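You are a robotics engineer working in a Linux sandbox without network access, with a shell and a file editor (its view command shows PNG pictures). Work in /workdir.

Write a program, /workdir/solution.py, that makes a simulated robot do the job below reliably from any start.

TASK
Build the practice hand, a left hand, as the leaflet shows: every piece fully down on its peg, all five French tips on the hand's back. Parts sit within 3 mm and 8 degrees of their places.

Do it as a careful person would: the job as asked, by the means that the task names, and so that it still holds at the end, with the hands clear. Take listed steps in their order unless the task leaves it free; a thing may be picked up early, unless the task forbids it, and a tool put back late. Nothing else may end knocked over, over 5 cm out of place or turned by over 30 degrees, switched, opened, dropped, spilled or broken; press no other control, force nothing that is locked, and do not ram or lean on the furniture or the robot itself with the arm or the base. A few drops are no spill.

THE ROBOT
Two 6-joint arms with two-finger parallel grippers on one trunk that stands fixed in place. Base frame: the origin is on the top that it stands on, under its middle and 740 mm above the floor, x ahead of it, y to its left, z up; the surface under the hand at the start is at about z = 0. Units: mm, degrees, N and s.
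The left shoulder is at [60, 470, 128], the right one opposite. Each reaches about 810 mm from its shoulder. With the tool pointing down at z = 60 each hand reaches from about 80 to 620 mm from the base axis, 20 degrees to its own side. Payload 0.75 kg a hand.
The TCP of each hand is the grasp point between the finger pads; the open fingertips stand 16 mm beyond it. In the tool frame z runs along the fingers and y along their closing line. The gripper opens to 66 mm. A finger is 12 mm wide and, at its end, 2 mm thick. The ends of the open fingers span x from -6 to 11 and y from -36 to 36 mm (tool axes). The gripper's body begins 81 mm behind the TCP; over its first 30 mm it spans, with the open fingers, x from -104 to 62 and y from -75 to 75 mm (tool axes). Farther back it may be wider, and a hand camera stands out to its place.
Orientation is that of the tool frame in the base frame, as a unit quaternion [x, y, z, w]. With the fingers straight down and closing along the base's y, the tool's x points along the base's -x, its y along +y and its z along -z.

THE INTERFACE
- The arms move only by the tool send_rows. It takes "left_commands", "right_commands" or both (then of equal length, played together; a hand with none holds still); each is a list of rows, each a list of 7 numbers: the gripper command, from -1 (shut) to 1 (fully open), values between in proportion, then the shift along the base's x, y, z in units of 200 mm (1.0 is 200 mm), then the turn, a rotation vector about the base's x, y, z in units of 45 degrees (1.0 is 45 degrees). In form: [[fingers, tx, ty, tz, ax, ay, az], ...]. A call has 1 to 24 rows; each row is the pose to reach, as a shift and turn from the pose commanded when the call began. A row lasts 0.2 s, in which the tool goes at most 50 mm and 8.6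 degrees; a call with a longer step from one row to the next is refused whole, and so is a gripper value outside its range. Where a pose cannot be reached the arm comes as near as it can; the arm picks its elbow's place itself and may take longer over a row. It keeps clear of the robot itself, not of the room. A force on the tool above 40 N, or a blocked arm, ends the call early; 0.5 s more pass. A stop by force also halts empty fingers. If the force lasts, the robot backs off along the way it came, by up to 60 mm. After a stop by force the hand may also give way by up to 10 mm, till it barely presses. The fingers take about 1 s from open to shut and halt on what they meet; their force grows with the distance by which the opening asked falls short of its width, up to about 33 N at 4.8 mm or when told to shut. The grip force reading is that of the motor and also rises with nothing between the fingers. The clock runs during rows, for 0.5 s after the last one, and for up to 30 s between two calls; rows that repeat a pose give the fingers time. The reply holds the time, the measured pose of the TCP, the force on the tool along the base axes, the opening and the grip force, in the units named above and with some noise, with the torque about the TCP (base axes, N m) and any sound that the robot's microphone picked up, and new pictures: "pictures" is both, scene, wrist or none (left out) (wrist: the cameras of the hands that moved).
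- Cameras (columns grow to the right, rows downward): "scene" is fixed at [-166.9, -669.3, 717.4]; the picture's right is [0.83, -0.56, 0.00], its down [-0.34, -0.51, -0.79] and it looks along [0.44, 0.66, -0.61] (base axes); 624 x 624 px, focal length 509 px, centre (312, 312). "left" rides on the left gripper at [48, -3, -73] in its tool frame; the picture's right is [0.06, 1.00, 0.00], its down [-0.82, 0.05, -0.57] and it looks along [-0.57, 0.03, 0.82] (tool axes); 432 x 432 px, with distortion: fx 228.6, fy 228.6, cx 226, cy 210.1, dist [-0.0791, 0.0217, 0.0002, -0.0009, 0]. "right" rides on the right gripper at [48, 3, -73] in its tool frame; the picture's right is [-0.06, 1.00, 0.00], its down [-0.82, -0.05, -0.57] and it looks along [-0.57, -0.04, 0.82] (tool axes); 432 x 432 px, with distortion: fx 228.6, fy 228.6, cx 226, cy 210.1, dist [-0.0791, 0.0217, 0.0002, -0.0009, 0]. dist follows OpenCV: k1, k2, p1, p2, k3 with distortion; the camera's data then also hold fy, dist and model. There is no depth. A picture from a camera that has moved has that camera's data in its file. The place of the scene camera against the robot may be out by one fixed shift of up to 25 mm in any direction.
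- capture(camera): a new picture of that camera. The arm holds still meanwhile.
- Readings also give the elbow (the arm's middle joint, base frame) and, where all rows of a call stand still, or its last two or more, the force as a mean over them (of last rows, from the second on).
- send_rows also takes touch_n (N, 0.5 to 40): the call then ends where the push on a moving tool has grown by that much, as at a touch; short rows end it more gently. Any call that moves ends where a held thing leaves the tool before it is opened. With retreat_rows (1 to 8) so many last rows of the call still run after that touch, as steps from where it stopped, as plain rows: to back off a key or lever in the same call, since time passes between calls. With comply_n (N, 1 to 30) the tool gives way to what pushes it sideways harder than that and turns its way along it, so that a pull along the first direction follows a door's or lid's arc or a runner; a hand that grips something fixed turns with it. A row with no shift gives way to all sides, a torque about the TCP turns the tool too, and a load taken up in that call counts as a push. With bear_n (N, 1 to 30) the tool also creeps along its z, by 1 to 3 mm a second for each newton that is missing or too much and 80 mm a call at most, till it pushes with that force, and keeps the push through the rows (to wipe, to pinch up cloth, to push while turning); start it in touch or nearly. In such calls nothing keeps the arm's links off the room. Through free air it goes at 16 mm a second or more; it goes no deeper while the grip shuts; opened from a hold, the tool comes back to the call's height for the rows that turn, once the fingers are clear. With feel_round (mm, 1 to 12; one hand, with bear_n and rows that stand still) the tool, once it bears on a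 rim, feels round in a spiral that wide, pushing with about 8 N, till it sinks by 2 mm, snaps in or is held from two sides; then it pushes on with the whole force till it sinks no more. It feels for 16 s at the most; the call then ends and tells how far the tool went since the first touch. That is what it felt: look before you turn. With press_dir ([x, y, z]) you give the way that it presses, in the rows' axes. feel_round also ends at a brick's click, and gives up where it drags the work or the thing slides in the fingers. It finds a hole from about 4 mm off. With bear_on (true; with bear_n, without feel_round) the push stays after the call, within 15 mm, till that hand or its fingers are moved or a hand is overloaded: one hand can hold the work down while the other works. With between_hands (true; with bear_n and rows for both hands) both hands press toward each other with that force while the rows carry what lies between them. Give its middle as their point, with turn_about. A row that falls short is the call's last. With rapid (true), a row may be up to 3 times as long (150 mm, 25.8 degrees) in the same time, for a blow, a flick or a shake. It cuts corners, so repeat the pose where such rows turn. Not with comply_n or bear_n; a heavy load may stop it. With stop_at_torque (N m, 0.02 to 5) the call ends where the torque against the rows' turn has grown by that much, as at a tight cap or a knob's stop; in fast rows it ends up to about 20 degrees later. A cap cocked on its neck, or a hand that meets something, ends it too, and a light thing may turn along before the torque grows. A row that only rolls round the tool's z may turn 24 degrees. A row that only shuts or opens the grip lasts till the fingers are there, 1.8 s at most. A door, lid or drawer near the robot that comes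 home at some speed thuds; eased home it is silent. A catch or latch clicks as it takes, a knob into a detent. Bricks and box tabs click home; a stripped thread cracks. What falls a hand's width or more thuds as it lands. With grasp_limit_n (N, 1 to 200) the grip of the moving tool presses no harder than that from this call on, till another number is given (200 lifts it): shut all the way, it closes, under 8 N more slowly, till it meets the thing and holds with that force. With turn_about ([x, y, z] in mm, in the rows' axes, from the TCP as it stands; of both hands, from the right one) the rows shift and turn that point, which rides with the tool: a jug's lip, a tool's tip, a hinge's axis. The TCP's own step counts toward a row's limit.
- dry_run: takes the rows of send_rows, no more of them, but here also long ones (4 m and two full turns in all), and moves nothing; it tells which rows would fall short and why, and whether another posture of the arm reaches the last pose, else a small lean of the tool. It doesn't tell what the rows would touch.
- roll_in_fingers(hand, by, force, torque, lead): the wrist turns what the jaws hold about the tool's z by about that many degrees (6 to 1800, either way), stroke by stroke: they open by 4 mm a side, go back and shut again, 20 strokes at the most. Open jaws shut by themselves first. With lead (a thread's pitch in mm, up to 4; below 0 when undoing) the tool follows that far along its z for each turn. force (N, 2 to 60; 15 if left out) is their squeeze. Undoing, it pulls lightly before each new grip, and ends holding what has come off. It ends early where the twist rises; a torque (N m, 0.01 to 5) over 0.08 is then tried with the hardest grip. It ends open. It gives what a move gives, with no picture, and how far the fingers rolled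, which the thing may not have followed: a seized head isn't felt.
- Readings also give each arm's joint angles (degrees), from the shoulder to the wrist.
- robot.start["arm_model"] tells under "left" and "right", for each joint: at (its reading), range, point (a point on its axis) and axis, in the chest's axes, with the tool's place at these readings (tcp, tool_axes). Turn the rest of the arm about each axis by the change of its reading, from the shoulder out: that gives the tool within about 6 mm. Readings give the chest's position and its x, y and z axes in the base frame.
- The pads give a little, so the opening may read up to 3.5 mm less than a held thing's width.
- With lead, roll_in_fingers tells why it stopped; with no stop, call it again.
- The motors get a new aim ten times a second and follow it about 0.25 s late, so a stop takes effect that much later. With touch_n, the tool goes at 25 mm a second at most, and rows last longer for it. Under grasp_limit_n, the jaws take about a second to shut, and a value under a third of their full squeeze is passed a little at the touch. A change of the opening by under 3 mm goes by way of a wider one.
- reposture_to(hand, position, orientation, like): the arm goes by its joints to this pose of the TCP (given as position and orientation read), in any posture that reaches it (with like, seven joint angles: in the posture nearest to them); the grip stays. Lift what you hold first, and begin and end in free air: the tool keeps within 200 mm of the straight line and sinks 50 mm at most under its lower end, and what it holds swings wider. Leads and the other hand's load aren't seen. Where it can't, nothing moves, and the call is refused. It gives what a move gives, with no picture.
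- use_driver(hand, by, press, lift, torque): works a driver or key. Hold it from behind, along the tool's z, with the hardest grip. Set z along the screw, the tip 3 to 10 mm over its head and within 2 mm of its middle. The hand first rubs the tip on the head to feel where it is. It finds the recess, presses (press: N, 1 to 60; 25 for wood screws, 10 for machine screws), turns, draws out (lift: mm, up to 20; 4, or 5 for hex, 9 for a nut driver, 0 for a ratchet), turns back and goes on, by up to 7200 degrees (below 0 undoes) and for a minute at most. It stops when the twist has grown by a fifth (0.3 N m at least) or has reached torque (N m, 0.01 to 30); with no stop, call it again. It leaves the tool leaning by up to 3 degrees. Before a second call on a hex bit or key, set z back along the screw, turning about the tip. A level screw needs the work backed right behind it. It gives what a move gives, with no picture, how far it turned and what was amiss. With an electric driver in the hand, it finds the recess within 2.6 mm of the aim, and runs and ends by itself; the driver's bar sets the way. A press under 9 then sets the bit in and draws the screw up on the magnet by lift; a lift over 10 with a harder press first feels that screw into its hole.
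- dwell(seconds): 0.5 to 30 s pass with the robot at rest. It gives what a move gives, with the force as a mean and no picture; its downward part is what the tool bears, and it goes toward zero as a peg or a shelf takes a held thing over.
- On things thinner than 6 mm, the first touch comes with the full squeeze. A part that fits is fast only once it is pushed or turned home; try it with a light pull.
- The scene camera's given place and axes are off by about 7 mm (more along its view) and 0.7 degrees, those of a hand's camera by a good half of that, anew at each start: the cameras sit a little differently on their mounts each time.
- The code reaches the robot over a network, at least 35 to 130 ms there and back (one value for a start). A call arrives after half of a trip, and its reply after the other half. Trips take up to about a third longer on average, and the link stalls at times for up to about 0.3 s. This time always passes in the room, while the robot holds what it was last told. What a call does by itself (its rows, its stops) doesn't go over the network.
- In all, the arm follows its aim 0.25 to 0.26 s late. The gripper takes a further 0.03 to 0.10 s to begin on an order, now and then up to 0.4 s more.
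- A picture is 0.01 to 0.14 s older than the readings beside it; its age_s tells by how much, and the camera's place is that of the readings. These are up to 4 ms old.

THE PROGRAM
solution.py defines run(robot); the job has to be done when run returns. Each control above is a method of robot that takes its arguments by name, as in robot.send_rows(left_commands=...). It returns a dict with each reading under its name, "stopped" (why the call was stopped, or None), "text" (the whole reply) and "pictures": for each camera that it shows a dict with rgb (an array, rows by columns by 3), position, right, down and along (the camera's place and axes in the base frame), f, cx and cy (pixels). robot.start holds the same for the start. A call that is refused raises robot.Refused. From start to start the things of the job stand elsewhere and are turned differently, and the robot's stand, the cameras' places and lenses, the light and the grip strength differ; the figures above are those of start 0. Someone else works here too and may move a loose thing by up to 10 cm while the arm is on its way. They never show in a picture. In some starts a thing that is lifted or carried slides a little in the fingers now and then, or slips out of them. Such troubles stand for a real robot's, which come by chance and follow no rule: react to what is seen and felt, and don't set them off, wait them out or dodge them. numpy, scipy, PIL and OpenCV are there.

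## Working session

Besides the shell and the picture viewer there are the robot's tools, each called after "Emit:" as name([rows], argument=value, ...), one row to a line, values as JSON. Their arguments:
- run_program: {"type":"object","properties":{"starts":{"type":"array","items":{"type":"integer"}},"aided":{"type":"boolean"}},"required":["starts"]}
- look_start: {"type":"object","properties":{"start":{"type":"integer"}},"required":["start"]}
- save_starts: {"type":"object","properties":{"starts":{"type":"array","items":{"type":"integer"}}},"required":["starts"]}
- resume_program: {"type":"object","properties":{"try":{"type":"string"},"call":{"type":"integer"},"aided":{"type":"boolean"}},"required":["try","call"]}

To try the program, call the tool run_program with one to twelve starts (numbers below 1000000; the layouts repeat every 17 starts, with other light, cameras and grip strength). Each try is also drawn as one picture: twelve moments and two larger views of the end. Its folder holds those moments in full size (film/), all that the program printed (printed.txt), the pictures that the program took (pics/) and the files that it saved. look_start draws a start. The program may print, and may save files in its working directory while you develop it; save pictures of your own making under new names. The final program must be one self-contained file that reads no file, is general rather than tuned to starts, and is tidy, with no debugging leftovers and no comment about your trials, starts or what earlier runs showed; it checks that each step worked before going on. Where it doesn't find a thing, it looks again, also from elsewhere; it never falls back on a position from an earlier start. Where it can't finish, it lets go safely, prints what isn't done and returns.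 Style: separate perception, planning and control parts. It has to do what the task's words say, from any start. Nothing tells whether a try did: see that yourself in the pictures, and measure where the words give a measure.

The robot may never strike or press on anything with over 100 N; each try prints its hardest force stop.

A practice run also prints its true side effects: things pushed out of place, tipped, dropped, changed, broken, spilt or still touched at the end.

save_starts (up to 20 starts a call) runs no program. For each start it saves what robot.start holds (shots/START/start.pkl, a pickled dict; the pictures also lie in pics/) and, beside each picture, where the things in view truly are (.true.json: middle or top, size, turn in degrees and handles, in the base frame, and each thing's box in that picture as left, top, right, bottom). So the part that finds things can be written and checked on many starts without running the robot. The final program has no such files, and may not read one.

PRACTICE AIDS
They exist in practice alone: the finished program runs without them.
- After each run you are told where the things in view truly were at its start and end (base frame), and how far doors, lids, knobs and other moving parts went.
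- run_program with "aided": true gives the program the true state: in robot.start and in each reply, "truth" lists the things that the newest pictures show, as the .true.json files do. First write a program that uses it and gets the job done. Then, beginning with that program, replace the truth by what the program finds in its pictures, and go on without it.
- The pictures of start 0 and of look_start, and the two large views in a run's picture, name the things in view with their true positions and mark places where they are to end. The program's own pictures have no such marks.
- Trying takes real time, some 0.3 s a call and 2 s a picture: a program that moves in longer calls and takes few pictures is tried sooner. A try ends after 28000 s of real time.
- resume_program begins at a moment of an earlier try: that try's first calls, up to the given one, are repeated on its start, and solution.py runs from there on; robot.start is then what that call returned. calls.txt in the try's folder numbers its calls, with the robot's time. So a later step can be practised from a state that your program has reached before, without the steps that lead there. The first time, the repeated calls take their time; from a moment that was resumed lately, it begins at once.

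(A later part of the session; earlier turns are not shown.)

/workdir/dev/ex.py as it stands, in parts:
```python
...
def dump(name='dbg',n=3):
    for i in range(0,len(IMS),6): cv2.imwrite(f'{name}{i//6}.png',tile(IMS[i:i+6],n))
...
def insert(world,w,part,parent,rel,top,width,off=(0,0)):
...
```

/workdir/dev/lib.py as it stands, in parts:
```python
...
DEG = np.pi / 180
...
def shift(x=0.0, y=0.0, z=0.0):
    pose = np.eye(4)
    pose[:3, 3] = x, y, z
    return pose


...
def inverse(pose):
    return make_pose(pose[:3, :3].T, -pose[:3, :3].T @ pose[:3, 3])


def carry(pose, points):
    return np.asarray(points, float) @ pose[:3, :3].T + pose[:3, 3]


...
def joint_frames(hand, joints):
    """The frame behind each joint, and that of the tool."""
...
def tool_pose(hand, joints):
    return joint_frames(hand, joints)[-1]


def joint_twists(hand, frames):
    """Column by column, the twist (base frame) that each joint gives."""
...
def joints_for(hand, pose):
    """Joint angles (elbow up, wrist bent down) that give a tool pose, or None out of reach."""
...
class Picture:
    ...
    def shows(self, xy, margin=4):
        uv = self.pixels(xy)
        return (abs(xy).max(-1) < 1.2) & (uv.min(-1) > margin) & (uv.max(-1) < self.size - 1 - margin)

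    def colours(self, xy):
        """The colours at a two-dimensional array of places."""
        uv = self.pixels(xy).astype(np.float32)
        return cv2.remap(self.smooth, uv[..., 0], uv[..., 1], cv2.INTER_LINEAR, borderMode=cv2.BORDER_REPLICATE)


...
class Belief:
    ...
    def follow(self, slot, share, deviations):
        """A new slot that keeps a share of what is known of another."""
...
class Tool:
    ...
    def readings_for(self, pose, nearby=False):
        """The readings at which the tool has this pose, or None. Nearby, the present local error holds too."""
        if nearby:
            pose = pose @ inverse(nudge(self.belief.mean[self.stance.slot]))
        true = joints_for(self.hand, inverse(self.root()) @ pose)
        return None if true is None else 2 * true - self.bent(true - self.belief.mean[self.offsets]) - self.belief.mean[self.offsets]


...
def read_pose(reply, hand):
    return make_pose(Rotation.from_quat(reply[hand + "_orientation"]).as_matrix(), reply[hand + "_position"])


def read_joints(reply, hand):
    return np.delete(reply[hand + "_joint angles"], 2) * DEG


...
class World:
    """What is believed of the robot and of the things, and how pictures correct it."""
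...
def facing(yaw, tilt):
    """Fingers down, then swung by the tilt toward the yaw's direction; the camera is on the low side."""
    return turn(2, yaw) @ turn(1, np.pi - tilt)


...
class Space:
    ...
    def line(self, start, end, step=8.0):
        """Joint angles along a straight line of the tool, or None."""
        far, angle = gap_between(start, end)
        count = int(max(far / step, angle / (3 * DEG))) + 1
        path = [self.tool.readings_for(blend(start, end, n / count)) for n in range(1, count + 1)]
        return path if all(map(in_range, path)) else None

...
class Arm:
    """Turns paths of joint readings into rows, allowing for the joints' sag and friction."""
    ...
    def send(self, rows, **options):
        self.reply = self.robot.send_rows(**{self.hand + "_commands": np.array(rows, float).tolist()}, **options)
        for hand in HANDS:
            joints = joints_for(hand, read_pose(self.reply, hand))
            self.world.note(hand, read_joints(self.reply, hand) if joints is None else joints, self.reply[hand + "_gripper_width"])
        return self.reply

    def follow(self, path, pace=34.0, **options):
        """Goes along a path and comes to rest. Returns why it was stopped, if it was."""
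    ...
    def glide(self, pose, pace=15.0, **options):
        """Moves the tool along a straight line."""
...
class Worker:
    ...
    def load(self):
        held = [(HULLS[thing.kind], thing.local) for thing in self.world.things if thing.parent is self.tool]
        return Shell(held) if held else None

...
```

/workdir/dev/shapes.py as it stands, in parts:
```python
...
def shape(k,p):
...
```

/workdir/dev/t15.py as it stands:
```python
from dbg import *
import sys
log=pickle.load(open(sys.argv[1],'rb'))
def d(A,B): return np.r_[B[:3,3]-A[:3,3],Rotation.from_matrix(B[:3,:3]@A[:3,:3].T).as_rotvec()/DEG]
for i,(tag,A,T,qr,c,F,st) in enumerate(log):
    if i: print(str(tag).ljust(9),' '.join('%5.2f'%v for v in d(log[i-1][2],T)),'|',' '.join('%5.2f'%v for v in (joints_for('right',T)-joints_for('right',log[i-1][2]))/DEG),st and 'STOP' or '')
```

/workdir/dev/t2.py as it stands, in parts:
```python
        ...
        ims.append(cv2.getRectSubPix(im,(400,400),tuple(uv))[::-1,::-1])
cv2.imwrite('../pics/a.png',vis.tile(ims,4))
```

```bash
cd /workdir/dev && python t15.py $(ls -d ../runs/012*)/log.pkl
```

```text
down       0.40  0.10 -20.60  0.00 -0.03  0.16 | -0.04 -1.24  6.05  0.14 -4.58 -1.55 
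z.3       -0.10 -0.20  0.20  0.08 -0.08 -0.02 |  0.00 -0.15  0.22 -0.01 -0.18 -0.03 
z.3       -0.30 -0.10 -1.10 -0.08  0.11 -0.14 |  0.02 -0.04  0.26 -0.01 -0.13  0.14 
z.3        0.00 -0.10  0.00  0.00  0.00  0.00 | -0.01 -0.02  0.03  0.00 -0.01 -0.01 
z.3       -0.10 -0.20  0.00  0.00  0.00  0.00 | -0.01 -0.06  0.09  0.00 -0.03 -0.01 
z.3        0.00 -0.10  0.00  0.00  0.00  0.00 | -0.01 -0.02  0.03  0.00 -0.01 -0.01 
z.3       -0.10 -0.10  0.10  0.00  0.00  0.00 |  0.00 -0.03  0.03 -0.00 -0.00  0.00 
z.3        0.20 -0.30 -1.00  0.00  0.00  0.00 | -0.04 -0.08  0.32  0.02 -0.22 -0.11 
z.3        0.00 -0.10  0.10  0.00  0.00  0.00 | -0.01 -0.02  0.01  0.00  0.01 -0.00 
z.3        0.00 -0.10  0.10  0.00  0.00  0.00 | -0.01 -0.02  0.01  0.00  0.01 -0.00 
z.3        0.10  0.20  0.10  0.08 -0.08 -0.02 |  0.01 -0.04  0.06 -0.02 -0.14 -0.01 
z.3        0.30  0.20 -0.30  0.16 -0.16 -0.04 |  0.00 -0.13  0.30 -0.02 -0.39 -0.08 
z.3        0.10 -0.10 -1.80 -0.06  0.26 -0.03 | -0.08  0.08  0.21  0.17 -0.07 -0.04 
z.3        0.00 -0.10  0.10 -0.08 -0.08 -0.02 |  0.04 -0.00 -0.04 -0.12  0.04  0.05 
z.3       -0.40 -0.20 -0.80 -0.02 -0.02  0.08 |  0.02 -0.12  0.34  0.00 -0.19 -0.12 
z.3        0.00 -0.10  0.00  0.00  0.00  0.00 | -0.01 -0.02  0.03  0.00 -0.01 -0.01 
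z.3        0.00 -0.10  0.10  0.00  0.00  0.00 | -0.01 -0.02  0.01  0.00  0.01 -0.00 
z.3        0.00  0.00  0.10  0.00  0.00  0.00 |  0.00  0.00 -0.03 -0.00  0.02  0.01 
z.3        0.10  0.00  0.10  0.00  0.00  0.00 | -0.01  0.02 -0.05  0.00  0.03 -0.00 
z.3        0.00 -0.10  0.00  0.00  0.00  0.00 | -0.01 -0.02  0.03  0.00 -0.01 -0.01 
z.3        0.00  0.00  0.10  0.00  0.00  0.00 |  0.00  0.00 -0.03 -0.00  0.02  0.01 
z1.5       0.40  0.20 -1.40  0.08 -0.08 -0.02 | -0.02 -0.06  0.38  0.00 -0.42 -0.12 
z1.5      -0.20 -0.30 -3.30 -0.16  0.16  0.04 | -0.02 -0.03  0.64  0.06 -0.36 -0.16 
z1.5       0.30  0.20 -1.30  0.08 -0.08 -0.02 | -0.01 -0.06  0.37  0.00 -0.40 -0.11 
z1.5      -0.10  0.20 -1.90 -0.06 -0.06 -0.09 |  0.07 -0.05  0.43 -0.12 -0.39  0.04 
z1.5       0.10 -0.10 -0.40  0.16 -0.00 -0.00 | -0.05 -0.13  0.32  0.12 -0.30 -0.13 
z1.5      -0.10 -0.60 -2.70 -0.17 -0.02  0.08 |  0.00 -0.10  0.62 -0.07 -0.36 -0.21 
z1.5       0.20  0.20 -1.70  0.17  0.02 -0.08 | -0.04 -0.11  0.55  0.13 -0.56 -0.11 
z1.5       0.00  0.10 -0.30  0.00  0.00  0.00 |  0.01  0.01  0.04  0.00 -0.05 -0.01 
z1.5       0.20  0.00 -1.30  0.00  0.00  0.00 | -0.02 -0.01  0.26  0.02 -0.24 -0.09 
z1.5      -0.10  0.00 -2.90 -0.08  0.08  0.02 |  0.00  0.00  0.54  0.04 -0.40 -0.14 
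z1.5       0.00  0.00 -0.90  0.00  0.00  0.00 |  0.00 -0.02  0.21  0.01 -0.18 -0.05 
z1.5       0.00  0.30 -1.90  0.00  0.00  0.00 |  0.02  0.01  0.35  0.01 -0.35 -0.08 
x.4       -0.10  0.00  0.00  0.00  0.00  0.00 |  0.01 -0.01  0.02 -0.00 -0.01  0.01 
x.4        0.00 -0.10  0.10  0.00  0.00  0.00 | -0.01 -0.02  0.01  0.00  0.01 -0.00 
x.4       -0.10  0.00  0.10 -0.02 -0.02  0.08 |  0.01  0.01 -0.03 -0.00  0.05 -0.06 
x.4        0.00 -0.10  0.00  0.00  0.00  0.00 | -0.01 -0.02  0.03  0.00 -0.01 -0.01 
x.4        0.00 -0.10  0.20  0.00  0.00  0.00 | -0.01 -0.01 -0.02  0.00  0.03  0.00 
x.4       -0.10 -0.20  0.10  0.00 -0.03  0.16 | -0.02 -0.03  0.03  0.03  0.03 -0.18 
x.4        0.10 -0.20  0.00  0.02  0.02 -0.08 | -0.02 -0.04  0.07  0.01 -0.04  0.05 
x.4        0.60 -0.60  0.20 -0.02 -0.02  0.08 | -0.10 -0.00 -0.04  0.03  0.09 -0.17 
x.4        0.00 -0.10  0.20  0.02  0.02 -0.08 | -0.01 -0.03  0.02  0.00 -0.01  0.08 
x.4        0.10  0.00  0.10  0.00  0.00  0.00 | -0.01  0.02 -0.05  0.00  0.03 -0.00 
x.4        0.50 -0.30  0.10  0.00  0.00  0.00 | -0.07  0.02 -0.05  0.02  0.05 -0.06 
x.4        0.00 -0.50  0.70  0.00  0.00  0.00 | -0.04 -0.08 -0.01  0.01  0.10 -0.01 
x.4        0.10  0.00  0.20  0.00  0.00  0.00 | -0.01  0.02 -0.07 -0.00  0.05  0.01 
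x.4        0.10  0.00  0.20  0.00  0.00  0.00 | -0.01  0.02 -0.07 -0.00  0.05  0.01 
x.4        0.60 -0.10  2.20  0.32 -0.19  0.12 | -0.10 -0.14 -0.12  0.12 -0.05 -0.24 
x.4        0.10  0.10  0.20  0.00  0.00  0.00 | -0.00  0.04 -0.10 -0.00  0.06  0.02 
x.4        0.10  0.00  0.20  0.00  0.00  0.00 | -0.01  0.02 -0.07 -0.00  0.05  0.01 
x.4        0.40 -0.10  0.00  0.00  0.00  0.00 | -0.05  0.04 -0.06  0.01  0.04 -0.04 
x.4        0.30  0.00  0.30  0.00  0.00  0.00 | -0.03  0.05 -0.14  0.00  0.09 -0.00 
x.4        0.40 -0.10  0.70  0.09 -0.06 -0.10 | -0.04 -0.05 -0.03 -0.00 -0.05  0.05 
x.4        0.10  0.00  0.20  0.00  0.00  0.00 | -0.01  0.02 -0.07 -0.00  0.05  0.01 
x.4        0.40 -0.20  0.10  0.00  0.00  0.00 | -0.05  0.03 -0.06  0.01  0.05 -0.04 
x.4        1.10 -0.80  0.50  0.00  0.00  0.00 | -0.17  0.03 -0.14  0.04  0.16 -0.13 
x.4        0.50  0.50  1.50  0.06 -0.10  0.06 | -0.00  0.14 -0.50 -0.03  0.25  0.01 
x.4        0.30 -0.10  0.00  0.00  0.00  0.00 | -0.04  0.03 -0.04  0.01  0.03 -0.03 
rx.1       0.10  0.00  0.10  0.00  0.00  0.00 | -0.01  0.02 -0.05  0.00  0.03 -0.00 
rx.1       0.10  0.10  0.00  0.08 -0.08 -0.02 |  0.01 -0.06  0.11 -0.01 -0.17 -0.03 
rx.1       0.20 -0.20  0.30  0.00  0.00  0.00 | -0.03  0.00 -0.06  0.01  0.07 -0.02 
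rx.1       0.30  1.30  0.70  0.59  0.24  0.04 | -0.15  0.06 -0.06  0.62 -0.26 -0.21 
rx.1       0.00  0.00  0.00  0.10 -0.06 -0.10 |  0.01 -0.12  0.21 -0.01 -0.23  0.04 
rx.1       0.60  0.50  0.20  0.08 -0.08 -0.02 | -0.01  0.10 -0.18 -0.01 -0.04 -0.01 
rx.1       0.00 -0.10 -0.10  0.00  0.00  0.00 | -0.01 -0.02  0.05  0.00 -0.03 -0.02 
rx.1       0.00  0.00 -0.10  0.00  0.00  0.00 |  0.00 -0.00  0.02  0.00 -0.02 -0.01 
rx.1       0.20  0.00 -0.10  0.00  0.00  0.00 | -0.02  0.03 -0.02  0.01  0.00 -0.02 
rx.1       0.50  0.90 -4.10  0.24 -0.11  0.14 | -0.02 -0.04  0.92  0.18 -1.04 -0.49 
rx.1       0.00 -0.10 -0.20 -0.06  0.10 -0.06 | -0.01  0.05 -0.05  0.01  0.10  0.08 
rx.1       0.00 -0.10  0.00  0.00  0.00  0.00 | -0.01 -0.02  0.03  0.00 -0.01 -0.01 
rx.1       0.00  0.00  0.00  0.00  0.00  0.00 |  0.00  0.00  0.00  0.00  0.00  0.00 
rx.1      -0.10  0.30 -0.90  0.32  0.28  0.22 | -0.16  0.01  0.26  0.55 -0.22 -0.43 
rx.1       0.40 -0.40 -0.10  0.17  0.18 -0.05 | -0.16 -0.05  0.16  0.28 -0.09 -0.12 
rx.1       0.10 -0.10  0.00  0.00  0.00  0.00 | -0.02 -0.00  0.01  0.01  0.00 -0.02 
rx.1       0.10 -0.30  0.10  0.00  0.00  0.00 | -0.03 -0.04  0.04  0.01  0.01 -0.03 
rx.1       0.00  0.00  0.00  0.00  0.00  0.00 |  0.00  0.00  0.00  0.00  0.00  0.00 
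rx.1       0.10  0.50 -2.10  0.00  0.00  0.00 |  0.03  0.06  0.31  0.02 -0.36 -0.09 
rx.1       0.70  0.20 -1.80  0.16  0.00 -0.00 | -0.09  0.01  0.38  0.16 -0.46 -0.24 
rx.1       0.00 -0.10  0.10  0.00  0.00  0.00 | -0.01 -0.02  0.01  0.00  0.01 -0.00 
rx.1       0.00 -0.10  0.00  0.00  0.00  0.00 | -0.01 -0.02  0.03  0.00 -0.01 -0.01 
rx.1       0.00 -0.10  0.10  0.00  0.00  0.00 | -0.01 -0.02  0.01  0.00  0.01 -0.00 
rx.1       0.10 -0.10  0.10  0.08 -0.08 -0.02 | -0.01 -0.09  0.15 -0.00 -0.16 -0.05 
rx.1      -0.10  0.40 -0.20  0.08  0.08  0.02 | -0.00  0.05 -0.01  0.12 -0.04 -0.03 
zero       0.00 -0.10  0.10  0.00  0.00  0.00 | -0.01 -0.02  0.01  0.00  0.01 -0.00 
zero       0.00  0.00  0.10  0.17  0.02 -0.08 | -0.04 -0.12  0.22  0.13 -0.23 -0.02 
zero       0.00 -0.10  0.10  0.00  0.00  0.00 | -0.01 -0.02  0.01  0.00  0.01 -0.00 
zero       0.00 -0.10  0.10  0.00  0.00  0.00 | -0.01 -0.02  0.01  0.00  0.01 -0.00 
zero       0.10  0.00  0.00  0.00  0.00  0.00 | -0.01  0.02 -0.02  0.00  0.01 -0.01 
zero      -0.10 -0.10  0.00  0.00  0.00  0.00 |  0.00 -0.03  0.05  0.00 -0.02 -0.00 
zero       0.00  0.00  0.10  0.00  0.00  0.00 |  0.00  0.00 -0.02 -0.00  0.02  0.01 
zero       0.00 -0.10  0.10  0.00 -0.16 -0.04 |  0.04 -0.10  0.13 -0.13 -0.15  0.02 
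z.5 touch  0.10  0.00  0.10  0.00  0.00  0.00 | -0.01  0.02 -0.05  0.00  0.03  0.00 
z.5 touch  0.00  0.00  0.10  0.00  0.00  0.00 |  0.00  0.00 -0.02 -0.00  0.02  0.01 
z.5 touch -0.20 -0.20 -1.70 -0.08  0.08  0.02 | -0.00 -0.01  0.32  0.03 -0.18 -0.09 
z.5 touch  0.00 -0.10  0.00  0.00  0.00  0.00 | -0.01 -0.02  0.03  0.00 -0.01 -0.01 
z.5 touch  0.10  0.00  0.10  0.08 -0.08 -0.02 | -0.00 -0.07  0.12 -0.00 -0.15 -0.04 
z.5 touch  0.30  0.30 -0.30  0.10 -0.06 -0.10 |  0.00 -0.02  0.11 -0.00 -0.23  0.03 
z.5 touch  0.00 -0.20 -2.50 -0.10  0.06  0.10 | -0.02  0.03  0.40  0.05 -0.27 -0.23 
z.5 touch  0.00  0.00  0.10  0.00  0.00  0.00 |  0.00  0.00 -0.02 -0.00  0.02  0.01 
z.5 touch  0.00 -0.10  0.00  0.00  0.00  0.00 | -0.01 -0.02  0.03  0.00 -0.01 -0.01 
z.5 touch  0.00  0.00  0.10  0.00  0.00  0.00 |  0.00  0.00 -0.02 -0.00  0.02  0.01 
z.5 touch  0.30  0.30  0.00  0.17 -0.14 -0.12 |  0.01 -0.10  0.20 -0.01 -0.35  0.02 
z.5 touch -0.20 -0.30 -2.40 -0.17  0.14  0.12 | -0.02  0.08  0.29  0.05 -0.09 -0.18 
z.5 touch  0.00 -0.10 -0.30  0.00  0.00  0.00 | -0.01 -0.02  0.09  0.01 -0.06 -0.03 
z.5 touch  0.00  0.10  0.10  0.02  0.02 -0.08 |  0.01 -0.00 -0.01 -0.00 -0.02  0.09 
z.5 touch  0.30  0.30  0.20  0.16 -0.16 -0.04 |  0.01 -0.07  0.12 -0.01 -0.27 -0.04 
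z.5 x4    -0.40 -0.30 -1.80 -0.10  0.06  0.10 |  0.01 -0.03  0.36  0.03 -0.18 -0.17 
z.5 x4    -0.10 -0.10  0.10  0.00  0.00  0.00 |  0.00 -0.03  0.03 -0.00  0.00  0.00 
z.5 x4     0.00 -0.10  0.10  0.00  0.00  0.00 | -0.01 -0.02  0.01  0.00  0.01 -0.00 
z.5 x4     0.00 -0.10  0.10  0.00  0.00  0.00 | -0.01 -0.02  0.01  0.00  0.01 -0.00 
z.5 x4     0.10  0.10  0.10  0.10 -0.06 -0.10 |  0.01 -0.07  0.12 -0.00 -0.19  0.05 
z.5 x4    -0.20 -0.70 -2.00 -0.19  0.15  0.04 | -0.04  0.02  0.30  0.03 -0.04 -0.10 
z.5 x4     0.10  0.10  0.20  0.10 -0.10  0.06 | -0.01 -0.05  0.07  0.02 -0.12 -0.12 
z.5 x4     0.00 -0.10  0.10  0.00  0.00  0.00 | -0.01 -0.02  0.01  0.00  0.01 -0.00 
z.5 x4     0.30  0.20  0.10  0.08 -0.08 -0.02 | -0.01 -0.01  0.01 -0.00 -0.11 -0.03 
z.5 x4     0.10  0.20 -1.00  0.02  0.02 -0.08 |  0.01  0.02  0.17  0.02 -0.20  0.02 
z.5 x4    -0.10  0.00  0.00  0.08 -0.08 -0.02 |  0.02 -0.10  0.18 -0.00 -0.19 -0.03 
z.5 x4     0.20  0.20  0.20  0.00  0.00  0.00 | -0.00  0.07 -0.14 -0.01  0.07  0.02 
z.5 x4    -0.10 -0.10 -0.40  0.00  0.00  0.00 |  0.00 -0.04  0.13  0.01 -0.09 -0.03 
z.5 x4    -0.10 -0.40 -0.70 -0.00  0.04 -0.16 | -0.01 -0.11  0.31 -0.00 -0.21  0.09 
z.5 x4     0.00  0.00 -0.50  0.00  0.00  0.00 |  0.00 -0.00  0.10  0.01 -0.09 -0.03 
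```

```bash
cd /workdir && cat > solution.py <<'EOF'
import sys; sys.path.insert(0,'/workdir/dev')
from dbg import *
def run(robot):
    h='right'; log=[]
    S=dict(aim=read_pose(robot.start,h))
    def go(qs,tag,**k):
        rows=[]
        for q in qs:
            A=S['aim']; T=tool_pose(h,q)
            rows.append([1,*(T[:3,3]-A[:3,3])/200,*Rotation.from_matrix(T[:3,:3]@A[:3,:3].T).as_rotvec()/(45*DEG)])
        r=robot.send_rows(right_commands=np.array(rows).tolist(),**k); S['aim']=T
        log.append((tag,T,read_pose(r,h),read_joints(r,h),r['clock'],r[h+'_wrist_force'],r['stopped']))
    rng=np.random.default_rng(0)
    for n,T in enumerate((shift(340,-20,260)@facing(90*DEG,25*DEG),shift(300,-60,150)@facing(60*DEG,10*DEG))):
        q=joints_for(h,T)
        go(np.linspace(joints_for(h,S['aim']),q,24),'travel')
        up=q-joints_for(h,shift(z=20)@T); print((up/DEG).round(2))
        s=np.sign(up); u=s*np.maximum(abs(up),np.array([1.2,2.2,2,1.6,1.6,1.6])*DEG)
        for name,v,prof in (('all fast',u,[.66,.33,0,0]),('all slow',u,[.7,.45,.3,.2,.1,0,0]),('all ease',u,[.6,.3,.15,.07,.02,0,0]),('vert',up,[.66,.33,0,0])):
            for i in range(7):
                g=joints_for(h,shift(*rng.uniform(-1.5,1.5,3))@T)
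                go([g-v*.5,g-v,g-v]+[g-v*p for p in prof],(n,name))
                go([joints_for(h,shift(z=-z)@tool_pose(h,g)) for z in (2,4)],(n,name+' +4'),touch_n=8)
    pickle.dump(log,open('log.pkl','wb'))
EOF
cat > dev/t15.py <<'EOF'
from dbg import *
import sys,collections
log=pickle.load(open(sys.argv[1],'rb'))
def d(A,B): return np.r_[B[:3,3]-A[:3,3],Rotation.from_matrix(B[:3,:3]@A[:3,:3].T).as_rotvec()/DEG]
G=collections.defaultdict(list)
for tag,A,T,qr,c,F,st in log: G[tag].append(d(A,T))
for k,v in G.items(): print(str(k).ljust(22),np.mean(v[1:],0).round(2),np.std(v[1:],0,ddof=1).round(2) if len(v)>2 else '')
EOF
```

```text
(no output)
```

Emit:
run_program(starts=[4], aided=true)

```text
start 4: the program ran to its end; ended at 200 s after 114 calls; force stops 0; side effects: none; picture: runs/013_start4/film.png
truly, at the start (base frame, mm): wrist piece middle [262.0, -62.0, 37.0], turned 35.0 degrees; gold cuff middle [163.0, -215.0, 12.0], turned -173.0 degrees; palm piece middle [326.0, -195.0, 56.0], turned 98.0 degrees; long finger joint middle [209.0, 355.0, 24.0], turned -85.0 degrees; short finger joint middle [208.0, 285.0, 22.0], turned -110.0 degrees; fingertip middle [382.0, 104.0, 22.0], turned 49.0 degrees; long finger joint middle [465.0, -119.0, 30.0], turned 41.0 degrees; short finger joint middle [403.0, 270.0, 22.0], turned 172.0 degrees; fingertip middle [279.0, 304.0, 22.0], turned 151.0 degrees; long finger joint middle [189.0, -81.0, 30.0], turned 30.0 degrees; short finger joint middle [204.0, 63.0, 22.0], turned 161.0 degrees; fingertip middle [276.0, -144.0, 22.0], turned 27.0 degrees; long finger joint middle [365.0, 277.0, 30.0], turned 0.0 degrees; short finger joint middle [400.0, 381.0, 16.0], turned 160.0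 degrees; fingertip middle [452.0, 215.0, 22.0], turned -68.0 degrees; thumb joint middle [280.0, 57.0, 26.0], turned 74.0 degrees
truly, at the end (base frame, mm): wrist piece middle [262.0, -62.0, 37.0], turned 35.0 degrees; gold cuff middle [163.0, -215.0, 12.0], turned -173.0 degrees; palm piece middle [326.0, -195.0, 56.0], turned 98.0 degrees; long finger joint middle [209.0, 355.0, 24.0], turned -85.0 degrees; short finger joint middle [208.0, 285.0, 22.0], turned -110.0 degrees; fingertip middle [382.0, 104.0, 22.0], turned 49.0 degrees; long finger joint middle [465.0, -119.0, 30.0], turned 41.0 degrees; short finger joint middle [403.0, 270.0, 22.0], turned 172.0 degrees; fingertip middle [279.0, 304.0, 22.0], turned 151.0 degrees; long finger joint middle [189.0, -81.0, 30.0], turned 30.0 degrees; short finger joint middle [204.0, 63.0, 22.0], turned 161.0 degrees; long finger joint middle [365.0, 277.0, 30.0], turned 0.0 degrees; short finger joint middle [400.0, 381.0, 16.0], turned 160.0 degrees; fingertip middle [452.0, 215.0, 22.0], turned -68.0 degrees; thumb joint middle [280.0, 57.0, 26.0], turned 74.0 degrees; teal work board middle [315.0, -10.0, 9.0], turned -90.0 degrees
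[ 0.   -1.23  5.86  0.15 -4.47 -1.21]
[ 0.    0.55  3.04  0.   -3.59 -0.  ]
```

```bash
cd /workdir/dev && python t15.py $(ls -d ../runs/013*)/log.pkl
```

```text
travel                 [ 1.7  -2.7  -4.4  -0.41  1.68  0.28] 
(0, 'all fast')        [ 2.02  0.91 -8.73 -1.3   2.44  0.37] [1.19 0.9  0.49 0.11 0.16 0.16]
(0, 'all fast +4')     [ 1.62  0.81 -8.38 -1.27  2.44  0.36] [1.15 0.96 0.62 0.15 0.15 0.18]
(0, 'all slow')        [ 2.39  0.79 -8.66 -1.4   2.42  0.37] [0.7  0.53 0.72 0.14 0.15 0.12]
(0, 'all slow +4')     [ 2.21  0.56 -8.44 -1.34  2.4   0.34] [0.67 0.49 0.95 0.12 0.13 0.1 ]
(0, 'all ease')        [ 2.51  0.63 -8.26 -1.31  2.33  0.27] [1.24 0.53 0.5  0.12 0.06 0.21]
(0, 'all ease +4')     [ 2.27  0.51 -8.13 -1.28  2.3   0.25] [1.38 0.49 0.51 0.11 0.1  0.27]
(0, 'vert')            [ 2.42  0.67 -6.72 -1.05  2.32  0.25] [0.95 0.7  1.64 0.1  0.12 0.11]
(0, 'vert +4')         [ 2.51  0.63 -7.92 -1.23  2.42  0.26] [0.82 0.55 0.35 0.1  0.05 0.19]
(1, 'all fast')        [-0.3  -2.65  6.76  0.71  0.96 -0.09] [1.15 0.53 0.4  0.1  0.17 0.2 ]
(1, 'all fast +4')     [-0.43 -2.92  6.72  0.63  0.98 -0.1 ] [0.97 0.53 0.81 0.1  0.13 0.18]
(1, 'all slow')        [-0.37 -3.01  6.18  0.78  0.93  0.01] [1.25 0.63 0.4  0.07 0.23 0.23]
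(1, 'all slow +4')     [-0.35 -2.76  6.6   0.77  0.91  0.02] [1.08 0.6  0.4  0.06 0.17 0.21]
(1, 'all ease')        [-0.47 -2.15  6.03  0.75  0.95 -0.07] [1.24 0.96 0.72 0.07 0.18 0.24]
(1, 'all ease +4')     [-0.59 -2.38  6.33  0.72  0.97 -0.06] [1.03 0.98 0.54 0.15 0.11 0.25]
(1, 'vert')            [-0.55 -2.16  2.68  0.26  1.22  0.29] [0.81 0.8  2.18 0.19 0.09 0.07]
(1, 'vert +4')         [-0.68 -2.41  3.41  0.26  1.22  0.28] [1.02 0.5  1.43 0.12 0.07 0.1 ]
```

```bash
cd /workdir
cat > solution.py <<'EOF'
import sys; sys.path.insert(0,'/workdir/dev')
from dbg import *
HALF=np.array([0.28, 0.53, 0.3, 0.2, 0.17, 0.33]) * DEG
def run(robot):
    world=World(robot.start); h='right'; arm=Arm(robot,world,h); rng=np.random.default_rng(0)
    def raw(dq,**k):
        A=tool_pose(h,arm.aim); arm.aim=arm.aim+dq; T=tool_pose(h,arm.aim)
        arm.send([[1,*(T[:3,3]-A[:3,3])/200,*Rotation.from_matrix(T[:3,:3]@A[:3,:3].T).as_rotvec()/(45*DEG)]],**k)
    def point(): return carry(arm.tool.pose,(0,0,25))
    def inch(want,gain,cross):
        tw_=joint_twists(h,joint_frames(h,arm.joints)); J=(tw_[:3]+np.cross(tw_[3:].T,point()).T)
        act=[0,2,4]; dq=np.zeros(6); dq[act]=np.linalg.solve(J[:,act],want*(gain,gain,1))
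        for i in act:
            if dq[i]*arm.lead[i]<0:
                if abs(dq[i])*np.linalg.norm(J[:2,i])<.3: dq[i]=0
                else: arm.lead[i]=np.sign(dq[i]); dq[i]+=arm.lead[i]*2*HALF[i]*cross
        raw(dq)
    for n,T in enumerate((shift(340,-20,260)@facing(90*DEG,25*DEG),shift(300,-60,150)@facing(60*DEG,10*DEG))):
        arm.follow([arm.tool.readings_for(shift(z=40)@T)])
        for gain,cross in ((.8,.7),(.6,.9)):
            out=[]
            for i in range(8):
                G=shift(*rng.uniform(-10,10,3))@T; g=carry(G,(0,0,25))
                arm.glide(shift(*rng.uniform(-10,10,2),35)@G); arm.glide(shift(z=13)@G); es=[]
                for k in range(12):
                    e=g-point(); es.append(np.hypot(*e[:2]))
                    if es[-1]<.55 and -e[2]<4: break
                    inch(np.r_[e[:2],min(0,.45*(e[2]+1))],gain,cross)
                z=-e[2]; p=point(); A=tool_pose(h,arm.aim)
                arm.send([[1,0,0,-(z+3)/400,0,0,0],[1,0,0,-(z+3)/200,0,0,0]],touch_n=8); arm.aim=joints_for(h,shift(z=-z-3)@A)
                e2=g-point(); print(n,gain,k,np.round(es,1),round(z,1),e2.round(1))
EOF
```

```text
(no output)
```

Emit:
run_program(starts=[4], aided=true)

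```text
start 4: the program ran to its end; ended at 240 s after 231 calls; force stops 0; side effects: none; picture: runs/014_start4/film.png
truly, at the start (base frame, mm): wrist piece middle [262.0, -62.0, 37.0], turned 35.0 degrees; gold cuff middle [163.0, -215.0, 12.0], turned -173.0 degrees; palm piece middle [326.0, -195.0, 56.0], turned 98.0 degrees; long finger joint middle [209.0, 355.0, 24.0], turned -85.0 degrees; short finger joint middle [208.0, 285.0, 22.0], turned -110.0 degrees; fingertip middle [382.0, 104.0, 22.0], turned 49.0 degrees; long finger joint middle [465.0, -119.0, 30.0], turned 41.0 degrees; short finger joint middle [403.0, 270.0, 22.0], turned 172.0 degrees; fingertip middle [279.0, 304.0, 22.0], turned 151.0 degrees; long finger joint middle [189.0, -81.0, 30.0], turned 30.0 degrees; short finger joint middle [204.0, 63.0, 22.0], turned 161.0 degrees; fingertip middle [276.0, -144.0, 22.0], turned 27.0 degrees; long finger joint middle [365.0, 277.0, 30.0], turned 0.0 degrees; short finger joint middle [400.0, 381.0, 16.0], turned 160.0 degrees; fingertip middle [452.0, 215.0, 22.0], turned -68.0 degrees; thumb joint middle [280.0, 57.0, 26.0], turned 74.0 degrees
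truly, at the end (base frame, mm): wrist piece middle [262.0, -62.0, 37.0], turned 35.0 degrees; gold cuff middle [163.0, -215.0, 12.0], turned -173.0 degrees; palm piece middle [326.0, -195.0, 56.0], turned 98.0 degrees; long finger joint middle [209.0, 355.0, 24.0], turned -85.0 degrees; short finger joint middle [208.0, 285.0, 22.0], turned -110.0 degrees; fingertip middle [382.0, 104.0, 22.0], turned 49.0 degrees; long finger joint middle [465.0, -119.0, 30.0], turned 41.0 degrees; short finger joint middle [403.0, 270.0, 22.0], turned 172.0 degrees; fingertip middle [279.0, 304.0, 22.0], turned 151.0 degrees; long finger joint middle [189.0, -81.0, 30.0], turned 30.0 degrees; short finger joint middle [204.0, 63.0, 22.0], turned 161.0 degrees; long finger joint middle [365.0, 277.0, 30.0], turned 0.0 degrees; short finger joint middle [400.0, 381.0, 16.0], turned 160.0 degrees; fingertip middle [452.0, 215.0, 22.0], turned -68.0 degrees; thumb joint middle [280.0, 57.0, 26.0], turned 74.0 degrees; teal work board middle [315.0, -10.0, 9.0], turned -90.0 degrees
0 0.8 5 [0.2 0.4 0.6 1.2 0.4 0.3] 2.2 [-0.5 -0.4  3.1]
0 0.8 2 [2.6 1.3 0.3] 2.6 [ 1.5  1.1 -1.7]
0 0.8 9 [0.5 0.7 1.7 0.5 0.8 1.  1.1 1.1 0.7 0.3] 1.9 [-1.1 -0.6  5.6]
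0 0.8 2 [1.9 0.6 0.3] 3.6 [-0.1  0.1  2.5]
0 0.8 5 [0.5 0.5 0.8 0.7 0.6 0.4] 3.9 [-0.8 -0.2  5.1]
0 0.8 4 [1.7 0.3 0.4 0.5 0.5] 0.8 [ 0.4 -0.2  3.5]
0 0.8 4 [1.3 0.7 0.7 0.6 0.2] -0.7 [ 0.7 -0.4  3. ]
0 0.8 6 [2.2 0.9 0.6 0.7 0.4 1.1 0.5] 0.2 [1.5 0.5 4.8]
0 0.6 2 [2.2 1.3 0.5] 2.9 [-0.5  0.1  2.4]
0 0.6 3 [2.5 2.2 0.7 0.3] 3.4 [-0.1  0.2  3.8]
0 0.6 4 [1.  1.4 0.7 0.4 0.2] 2.8 [-0.7 -0.2  7.3]
0 0.6 10 [1.8 1.6 1.  0.9 1.2 1.7 1.1 1.  0.8 1.2 0.4] -3.5 [0.3 0.1 3.7]
0 0.6 11 [0.6 1.  0.9 0.3 0.6 0.7 0.8 0.8 0.9 1.  0.9 0.7] -1.0 [0.3 1.1 1.6]
0 0.6 2 [0.4 0.6 0.5] 3.1 [-0.5 -0.8  5.8]
0 0.6 3 [2.3 2.3 0.5 0.3] 2.6 [0.1 0.3 4.7]
0 0.6 3 [2.1 0.3 0.1 0.4] 2.5 [0.3 0.2 3.5]
1 0.8 3 [1.2 0.5 1.3 0.5] 2.5 [ 0.3 -0.1  2.3]
1 0.8 3 [0.6 1.2 0.1 0.3] 3.3 [-0.4 -0.5  1.7]
1 0.8 5 [0.9 1.3 1.4 1.  0.9 0.4] 2.5 [0.6 0.2 1.9]
1 0.8 3 [0.9 1.  0.6 0.2] 3.1 [ 0.2 -0.5  1.1]
1 0.8 3 [1.6 0.4 0.6 0.5] 2.7 [ 0.6 -0.   2.2]
1 0.8 3 [2.1 1.5 0.9 0.4] 3.2 [-0.5  0.1  2.6]
1 0.8 4 [1.5 0.7 0.4 0.6 0.4] 2.6 [0.4 1.1 3.9]
1 0.8 4 [0.5 0.6 0.5 0.9 0.1] 1.6 [0.2 0.3 2.2]
1 0.6 3 [1.4 0.3 0.9 0.5] 2.7 [0.5 0.6 2.6]
1 0.6 7 [2.8 2.  0.9 0.9 0.9 0.8 1.3 0.5] 0.4 [-0.1  0.2  1. ]
1 0.6 3 [1.8 1.7 0.7 0.4] 3.6 [0.7 0.3 2.9]
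1 0.6 3 [2.5 0.4 0.4 0.5] 2.1 [ 0.2 -0.7  1.6]
1 0.6 3 [1.7 1.3 0.2 0.1] 1.6 [ 0.3 -0.3  1.1]
1 0.6 3 [1.4 0.2 0.7 0.2] 4.0 [-0.4  0.6  1.3]
1 0.6 3 [0.8 0.4 0.3 0.4] 3.4 [ 0.2 -0.7  2.4]
1 0.6 4 [1.  1.  0.8 0.8 0.5] 2.5 [ 0.1 -1.1  2.3]
```

```bash
cd /workdir
cat > dev/t16.py <<'EOF'
import json
H={'long finger joint':47,'short finger joint':32,'fingertip':31,'thumb joint':40,'thumb tip':35,'wrist piece':62,'palm piece':99,'gold cuff':12}
for s in range(17):
    T=json.load(open(f'/workdir/shots/{s}/pics/000_scene.true.json'))
    T=T if isinstance(T,list) else T.get('things',T)
    if s==0: print(T[0])
    print(s,[(t['name'][:11],[round(v) for v in t['centre']],t['foot_top_z'],t.get('size'),t['yaw']) for t in T if t['name'] in H and abs(t['foot_top_z'][1]-t['foot_top_z'][0]-H[t['name']])>2.5])
EOF
python dev/t16.py; ls runs/007_start4/pics | head -50; cat shots/1/pics/000_scene.true.json | head -c 900
```

```text
{'name': 'wrist piece', 'centre': [278.0, -154.0, 37.0], 'size': [56.0, 42.0, 62.0], 'yaw': 104.0, 'tilt': 0, 'foot_top_z': [6.0, 68.0], 'box': [337, 355, 355, 392]}
0 [('palm piece', [438, -290, 14], [-8.0, 36.0], [108.0, 35.0, 99.0], -91.0), ('long finger', [298, 344, 9], [-4.0, 23.0], [19.0, 18.0, 47.0], -1.0)]
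1 [('short finge', [451, 352, 8], [-3.0, 18.0], [18.0, 17.0, 32.0], -91.0)]
2 []
3 [('fingertip', [34, 181, 8], [-3.0, 18.0], [17.0, 16.0, 31.0], -95.0), ('short finge', [31, 255, 8], [-3.0, 19.0], [18.0, 17.0, 32.0], 99.0), ('fingertip', [247, 336, 8], [-3.0, 18.0], [17.0, 16.0, 31.0], -176.0)]
4 []
5 [('gold cuff', [58, -240, 12], [-2.0, 25.0], [69.0, 54.0, 12.0], 159.0), ('long finger', [208, 344, 9], [-3.0, 21.0], [19.0, 18.0, 47.0], -176.0)]
6 []
7 [('short finge', [142, 349, 8], [-4.0, 21.0], [18.0, 17.0, 32.0], 8.0), ('fingertip', [20, 201, 7], [-5.0, 19.0], [17.0, 16.0, 31.0], 124.0)]
8 [('fingertip', [496, 304, 8], [-3.0, 18.0], [17.0, 16.0, 31.0], 78.0), ('fingertip', [138, 182, 8], [-3.0, 18.0], [17.0, 16.0, 31.0], -90.0)]
9 [('long finger', [345, 347, 9], [-3.0, 20.0], [19.0, 18.0, 47.0], 11.0)]
10 [('gold cuff', [49, -137, 11], [0.0, 22.0], [69.0, 54.0, 12.0], 172.0), ('long finger', [220, 345, 9], [-4.0, 23.0], [19.0, 18.0, 47.0], 12.0)]
11 [('gold cuff', [48, -117, 10], [-2.0, 22.0], [69.0, 54.0, 12.0], -143.0), ('long finger', [351, 394, 9], [-4.0, 23.0], [19.0, 18.0, 47.0], -1.0)]
12 [('gold cuff', [36, -237, 9], [-1.0, 20.0], [69.0, 54.0, 12.0], -69.0)]
13 [('thumb joint', [131, 122, 11], [-3.0, 25.0], [23.0, 21.0, 40.0], -90.0)]
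14 [('short finge', [34, 181, 8], [-3.0, 18.0], [18.0, 17.0, 32.0], 81.0), ('fingertip', [155, 336, 8], [-4.0, 19.0], [17.0, 16.0, 31.0], -180.0), ('short finge', [30, -108, 8], [-3.0, 18.0], [18.0, 17.0, 32.0], -94.0)]
15 []
16 [('gold cuff', [153, -246, 11], [-2.0, 24.0], [69.0, 54.0, 12.0], -138.0)]
000_left.json
000_left.png
000_right.json
000_right.png
000_scene.json
000_scene.png
004_scene.json
004_scene.png
006_left.json
006_left.png
009_left.json
009_left.png
011_left.json
011_left.png
013_left.json
013_left.png
016_left.json
016_left.png
018_left.json
018_left.png
021_left.json
021_left.png
023_left.json
023_left.png
025_left.json
025_left.png
028_left.json
028_left.png
032_right.json
032_right.png
034_right.json
034_right.png
037_right.json
037_right.png
039_right.json
039_right.png
042_right.json
042_right.png
044_right.json
044_right.png
047_right.json
047_right.png
049_right.json
049_right.png
051_right.json
051_right.png
054_right.json
054_right.png
{"time_s": 0.0, "things": [{"name": "wrist piece", "centre": [300.0, -127.0, 37.0], "size": [56.0, 42.0, 62.0], "yaw": -87.0, "tilt": 0, "foot_top_z": [6.0, 68.0], "box": [438, 362, 472, 405]}, {"name": "gold cuff", "centre": [217.0, -206.0, 12.0], "size": [69.0, 54.0, 12.0], "yaw": -101.0, "tilt": 0, "foot_top_z": [6.0, 18.0], "box": [441, 429, 481, 467]}, {"name": "palm piece", "centre": [325.0, -252.0, 56.0], "size": [108.0, 35.0, 99.0], "yaw": -90.0, "tilt": 0, "foot_top_z": [6.0, 105.0], "box": [504, 374, 536, 436]}, {"name": "long finger joint", "centre": [415.0, 187.0, 30.0], "size": [19.0, 18.0, 47.0], "yaw": 5.0, "tilt": 0, "foot_top_z": [6.0, 53.0], "box": [358, 251, 368, 275]}, {"name": "short finger joint", "centre": [315.0, 171.0, 22.0], "size": [18.0, 17.0, 32.0], "yaw": 175.0, "tilt": 0, "foot_top_z":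 [6.0, 38.0], "box": [326, 286, 336, 303]}, {"name": "fingertip", "centre
```

```bash
cd /workdir && python -c "
import cv2,numpy as np
ims=[cv2.resize(cv2.imread(f'runs/007_start4/pics/{n}.png'),None,fx=2,fy=2,interpolation=cv2.INTER_CUBIC) for n in ('016_left','042_right')]
cv2.imwrite('pics/a.png',np.hstack(ims))"
```

```text
(no output)
```

View /workdir/pics/a.png

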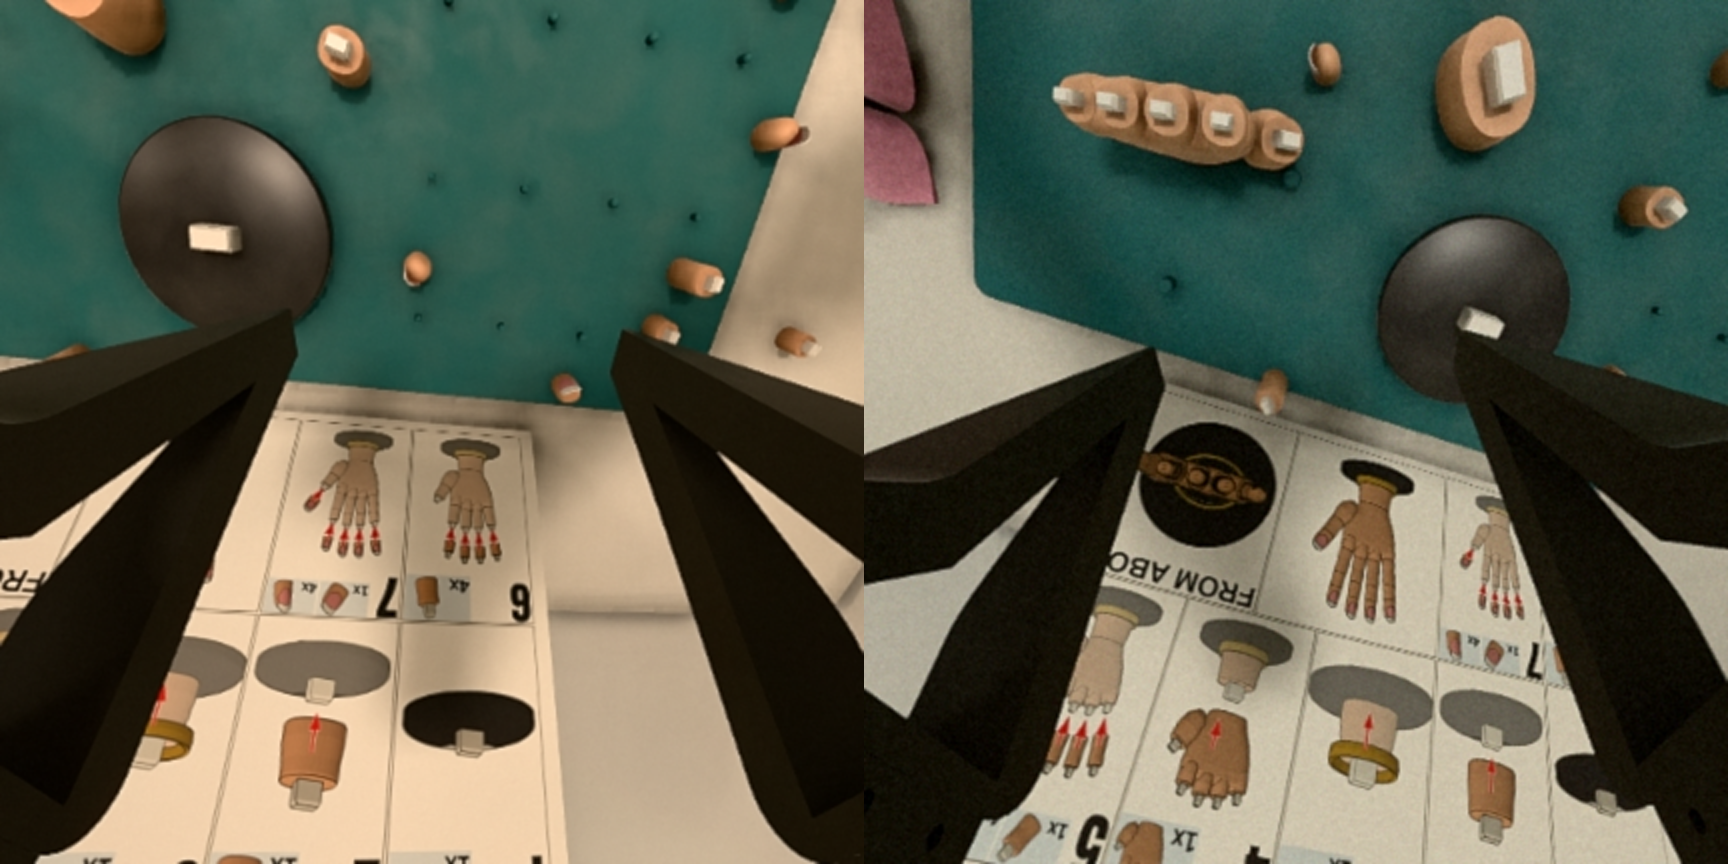

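```bash
cd /workdir/dev && ls ../runs/007_start*/*.pkl && cat > t17.py <<'EOF'
from dbg import *
class R: start={};Refused=None
ims=[]
for p in ('007_start4/state45.pkl',):
    spy,world,workers=pickle.load(open('../runs/'+p,'rb'))
    print(len(world.views))
    xs,ys=np.arange(200,-240,-.5),np.arange(420,-420,-.5)
    P=np.stack([*np.meshgrid(xs,ys,indexing='ij'),np.full((len(xs),len(ys)),8.)],-1)
    W=carry(world.board.pose,P); acc=np.zeros(P.shape); wt=np.zeros(P.shape[:2])+1e-12
    for v in world.views[1:]:
        c=carry(inverse(v.pose),W); xy=c[...,:2]/np.maximum(c[...,2:],1)
        col=v.picture.colours(xy); ok=v.picture.shows(xy)&(xy[...,1]<.2)
        w=ok*(1/np.linalg.norm(c,axis=-1)*300)**8*(col.max(-1)>25)
        acc+=col*w[...,None]; wt+=w
    im=np.clip(acc/wt[...,None]*1.6,0,255).astype(np.uint8)[...,::-1].copy()
    for x in range(-200,201,50): cv2.putText(im,str(x),(2,int((200-x)*2)),0,.5,(0,0,255)); cv2.line(im,(0,int((200-x)*2)),(30,int((200-x)*2)),(0,0,255))
    for y in range(-400,401,50): cv2.putText(im,str(y),(int((420-y)*2),870),0,.5,(0,0,255)); cv2.line(im,(int((420-y)*2),850),(int((420-y)*2),880),(0,0,255))
    cv2.imwrite('../pics/a.png',im)
EOF
python t17.py
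```

```text
../runs/007_start4/state45.pkl
21
```

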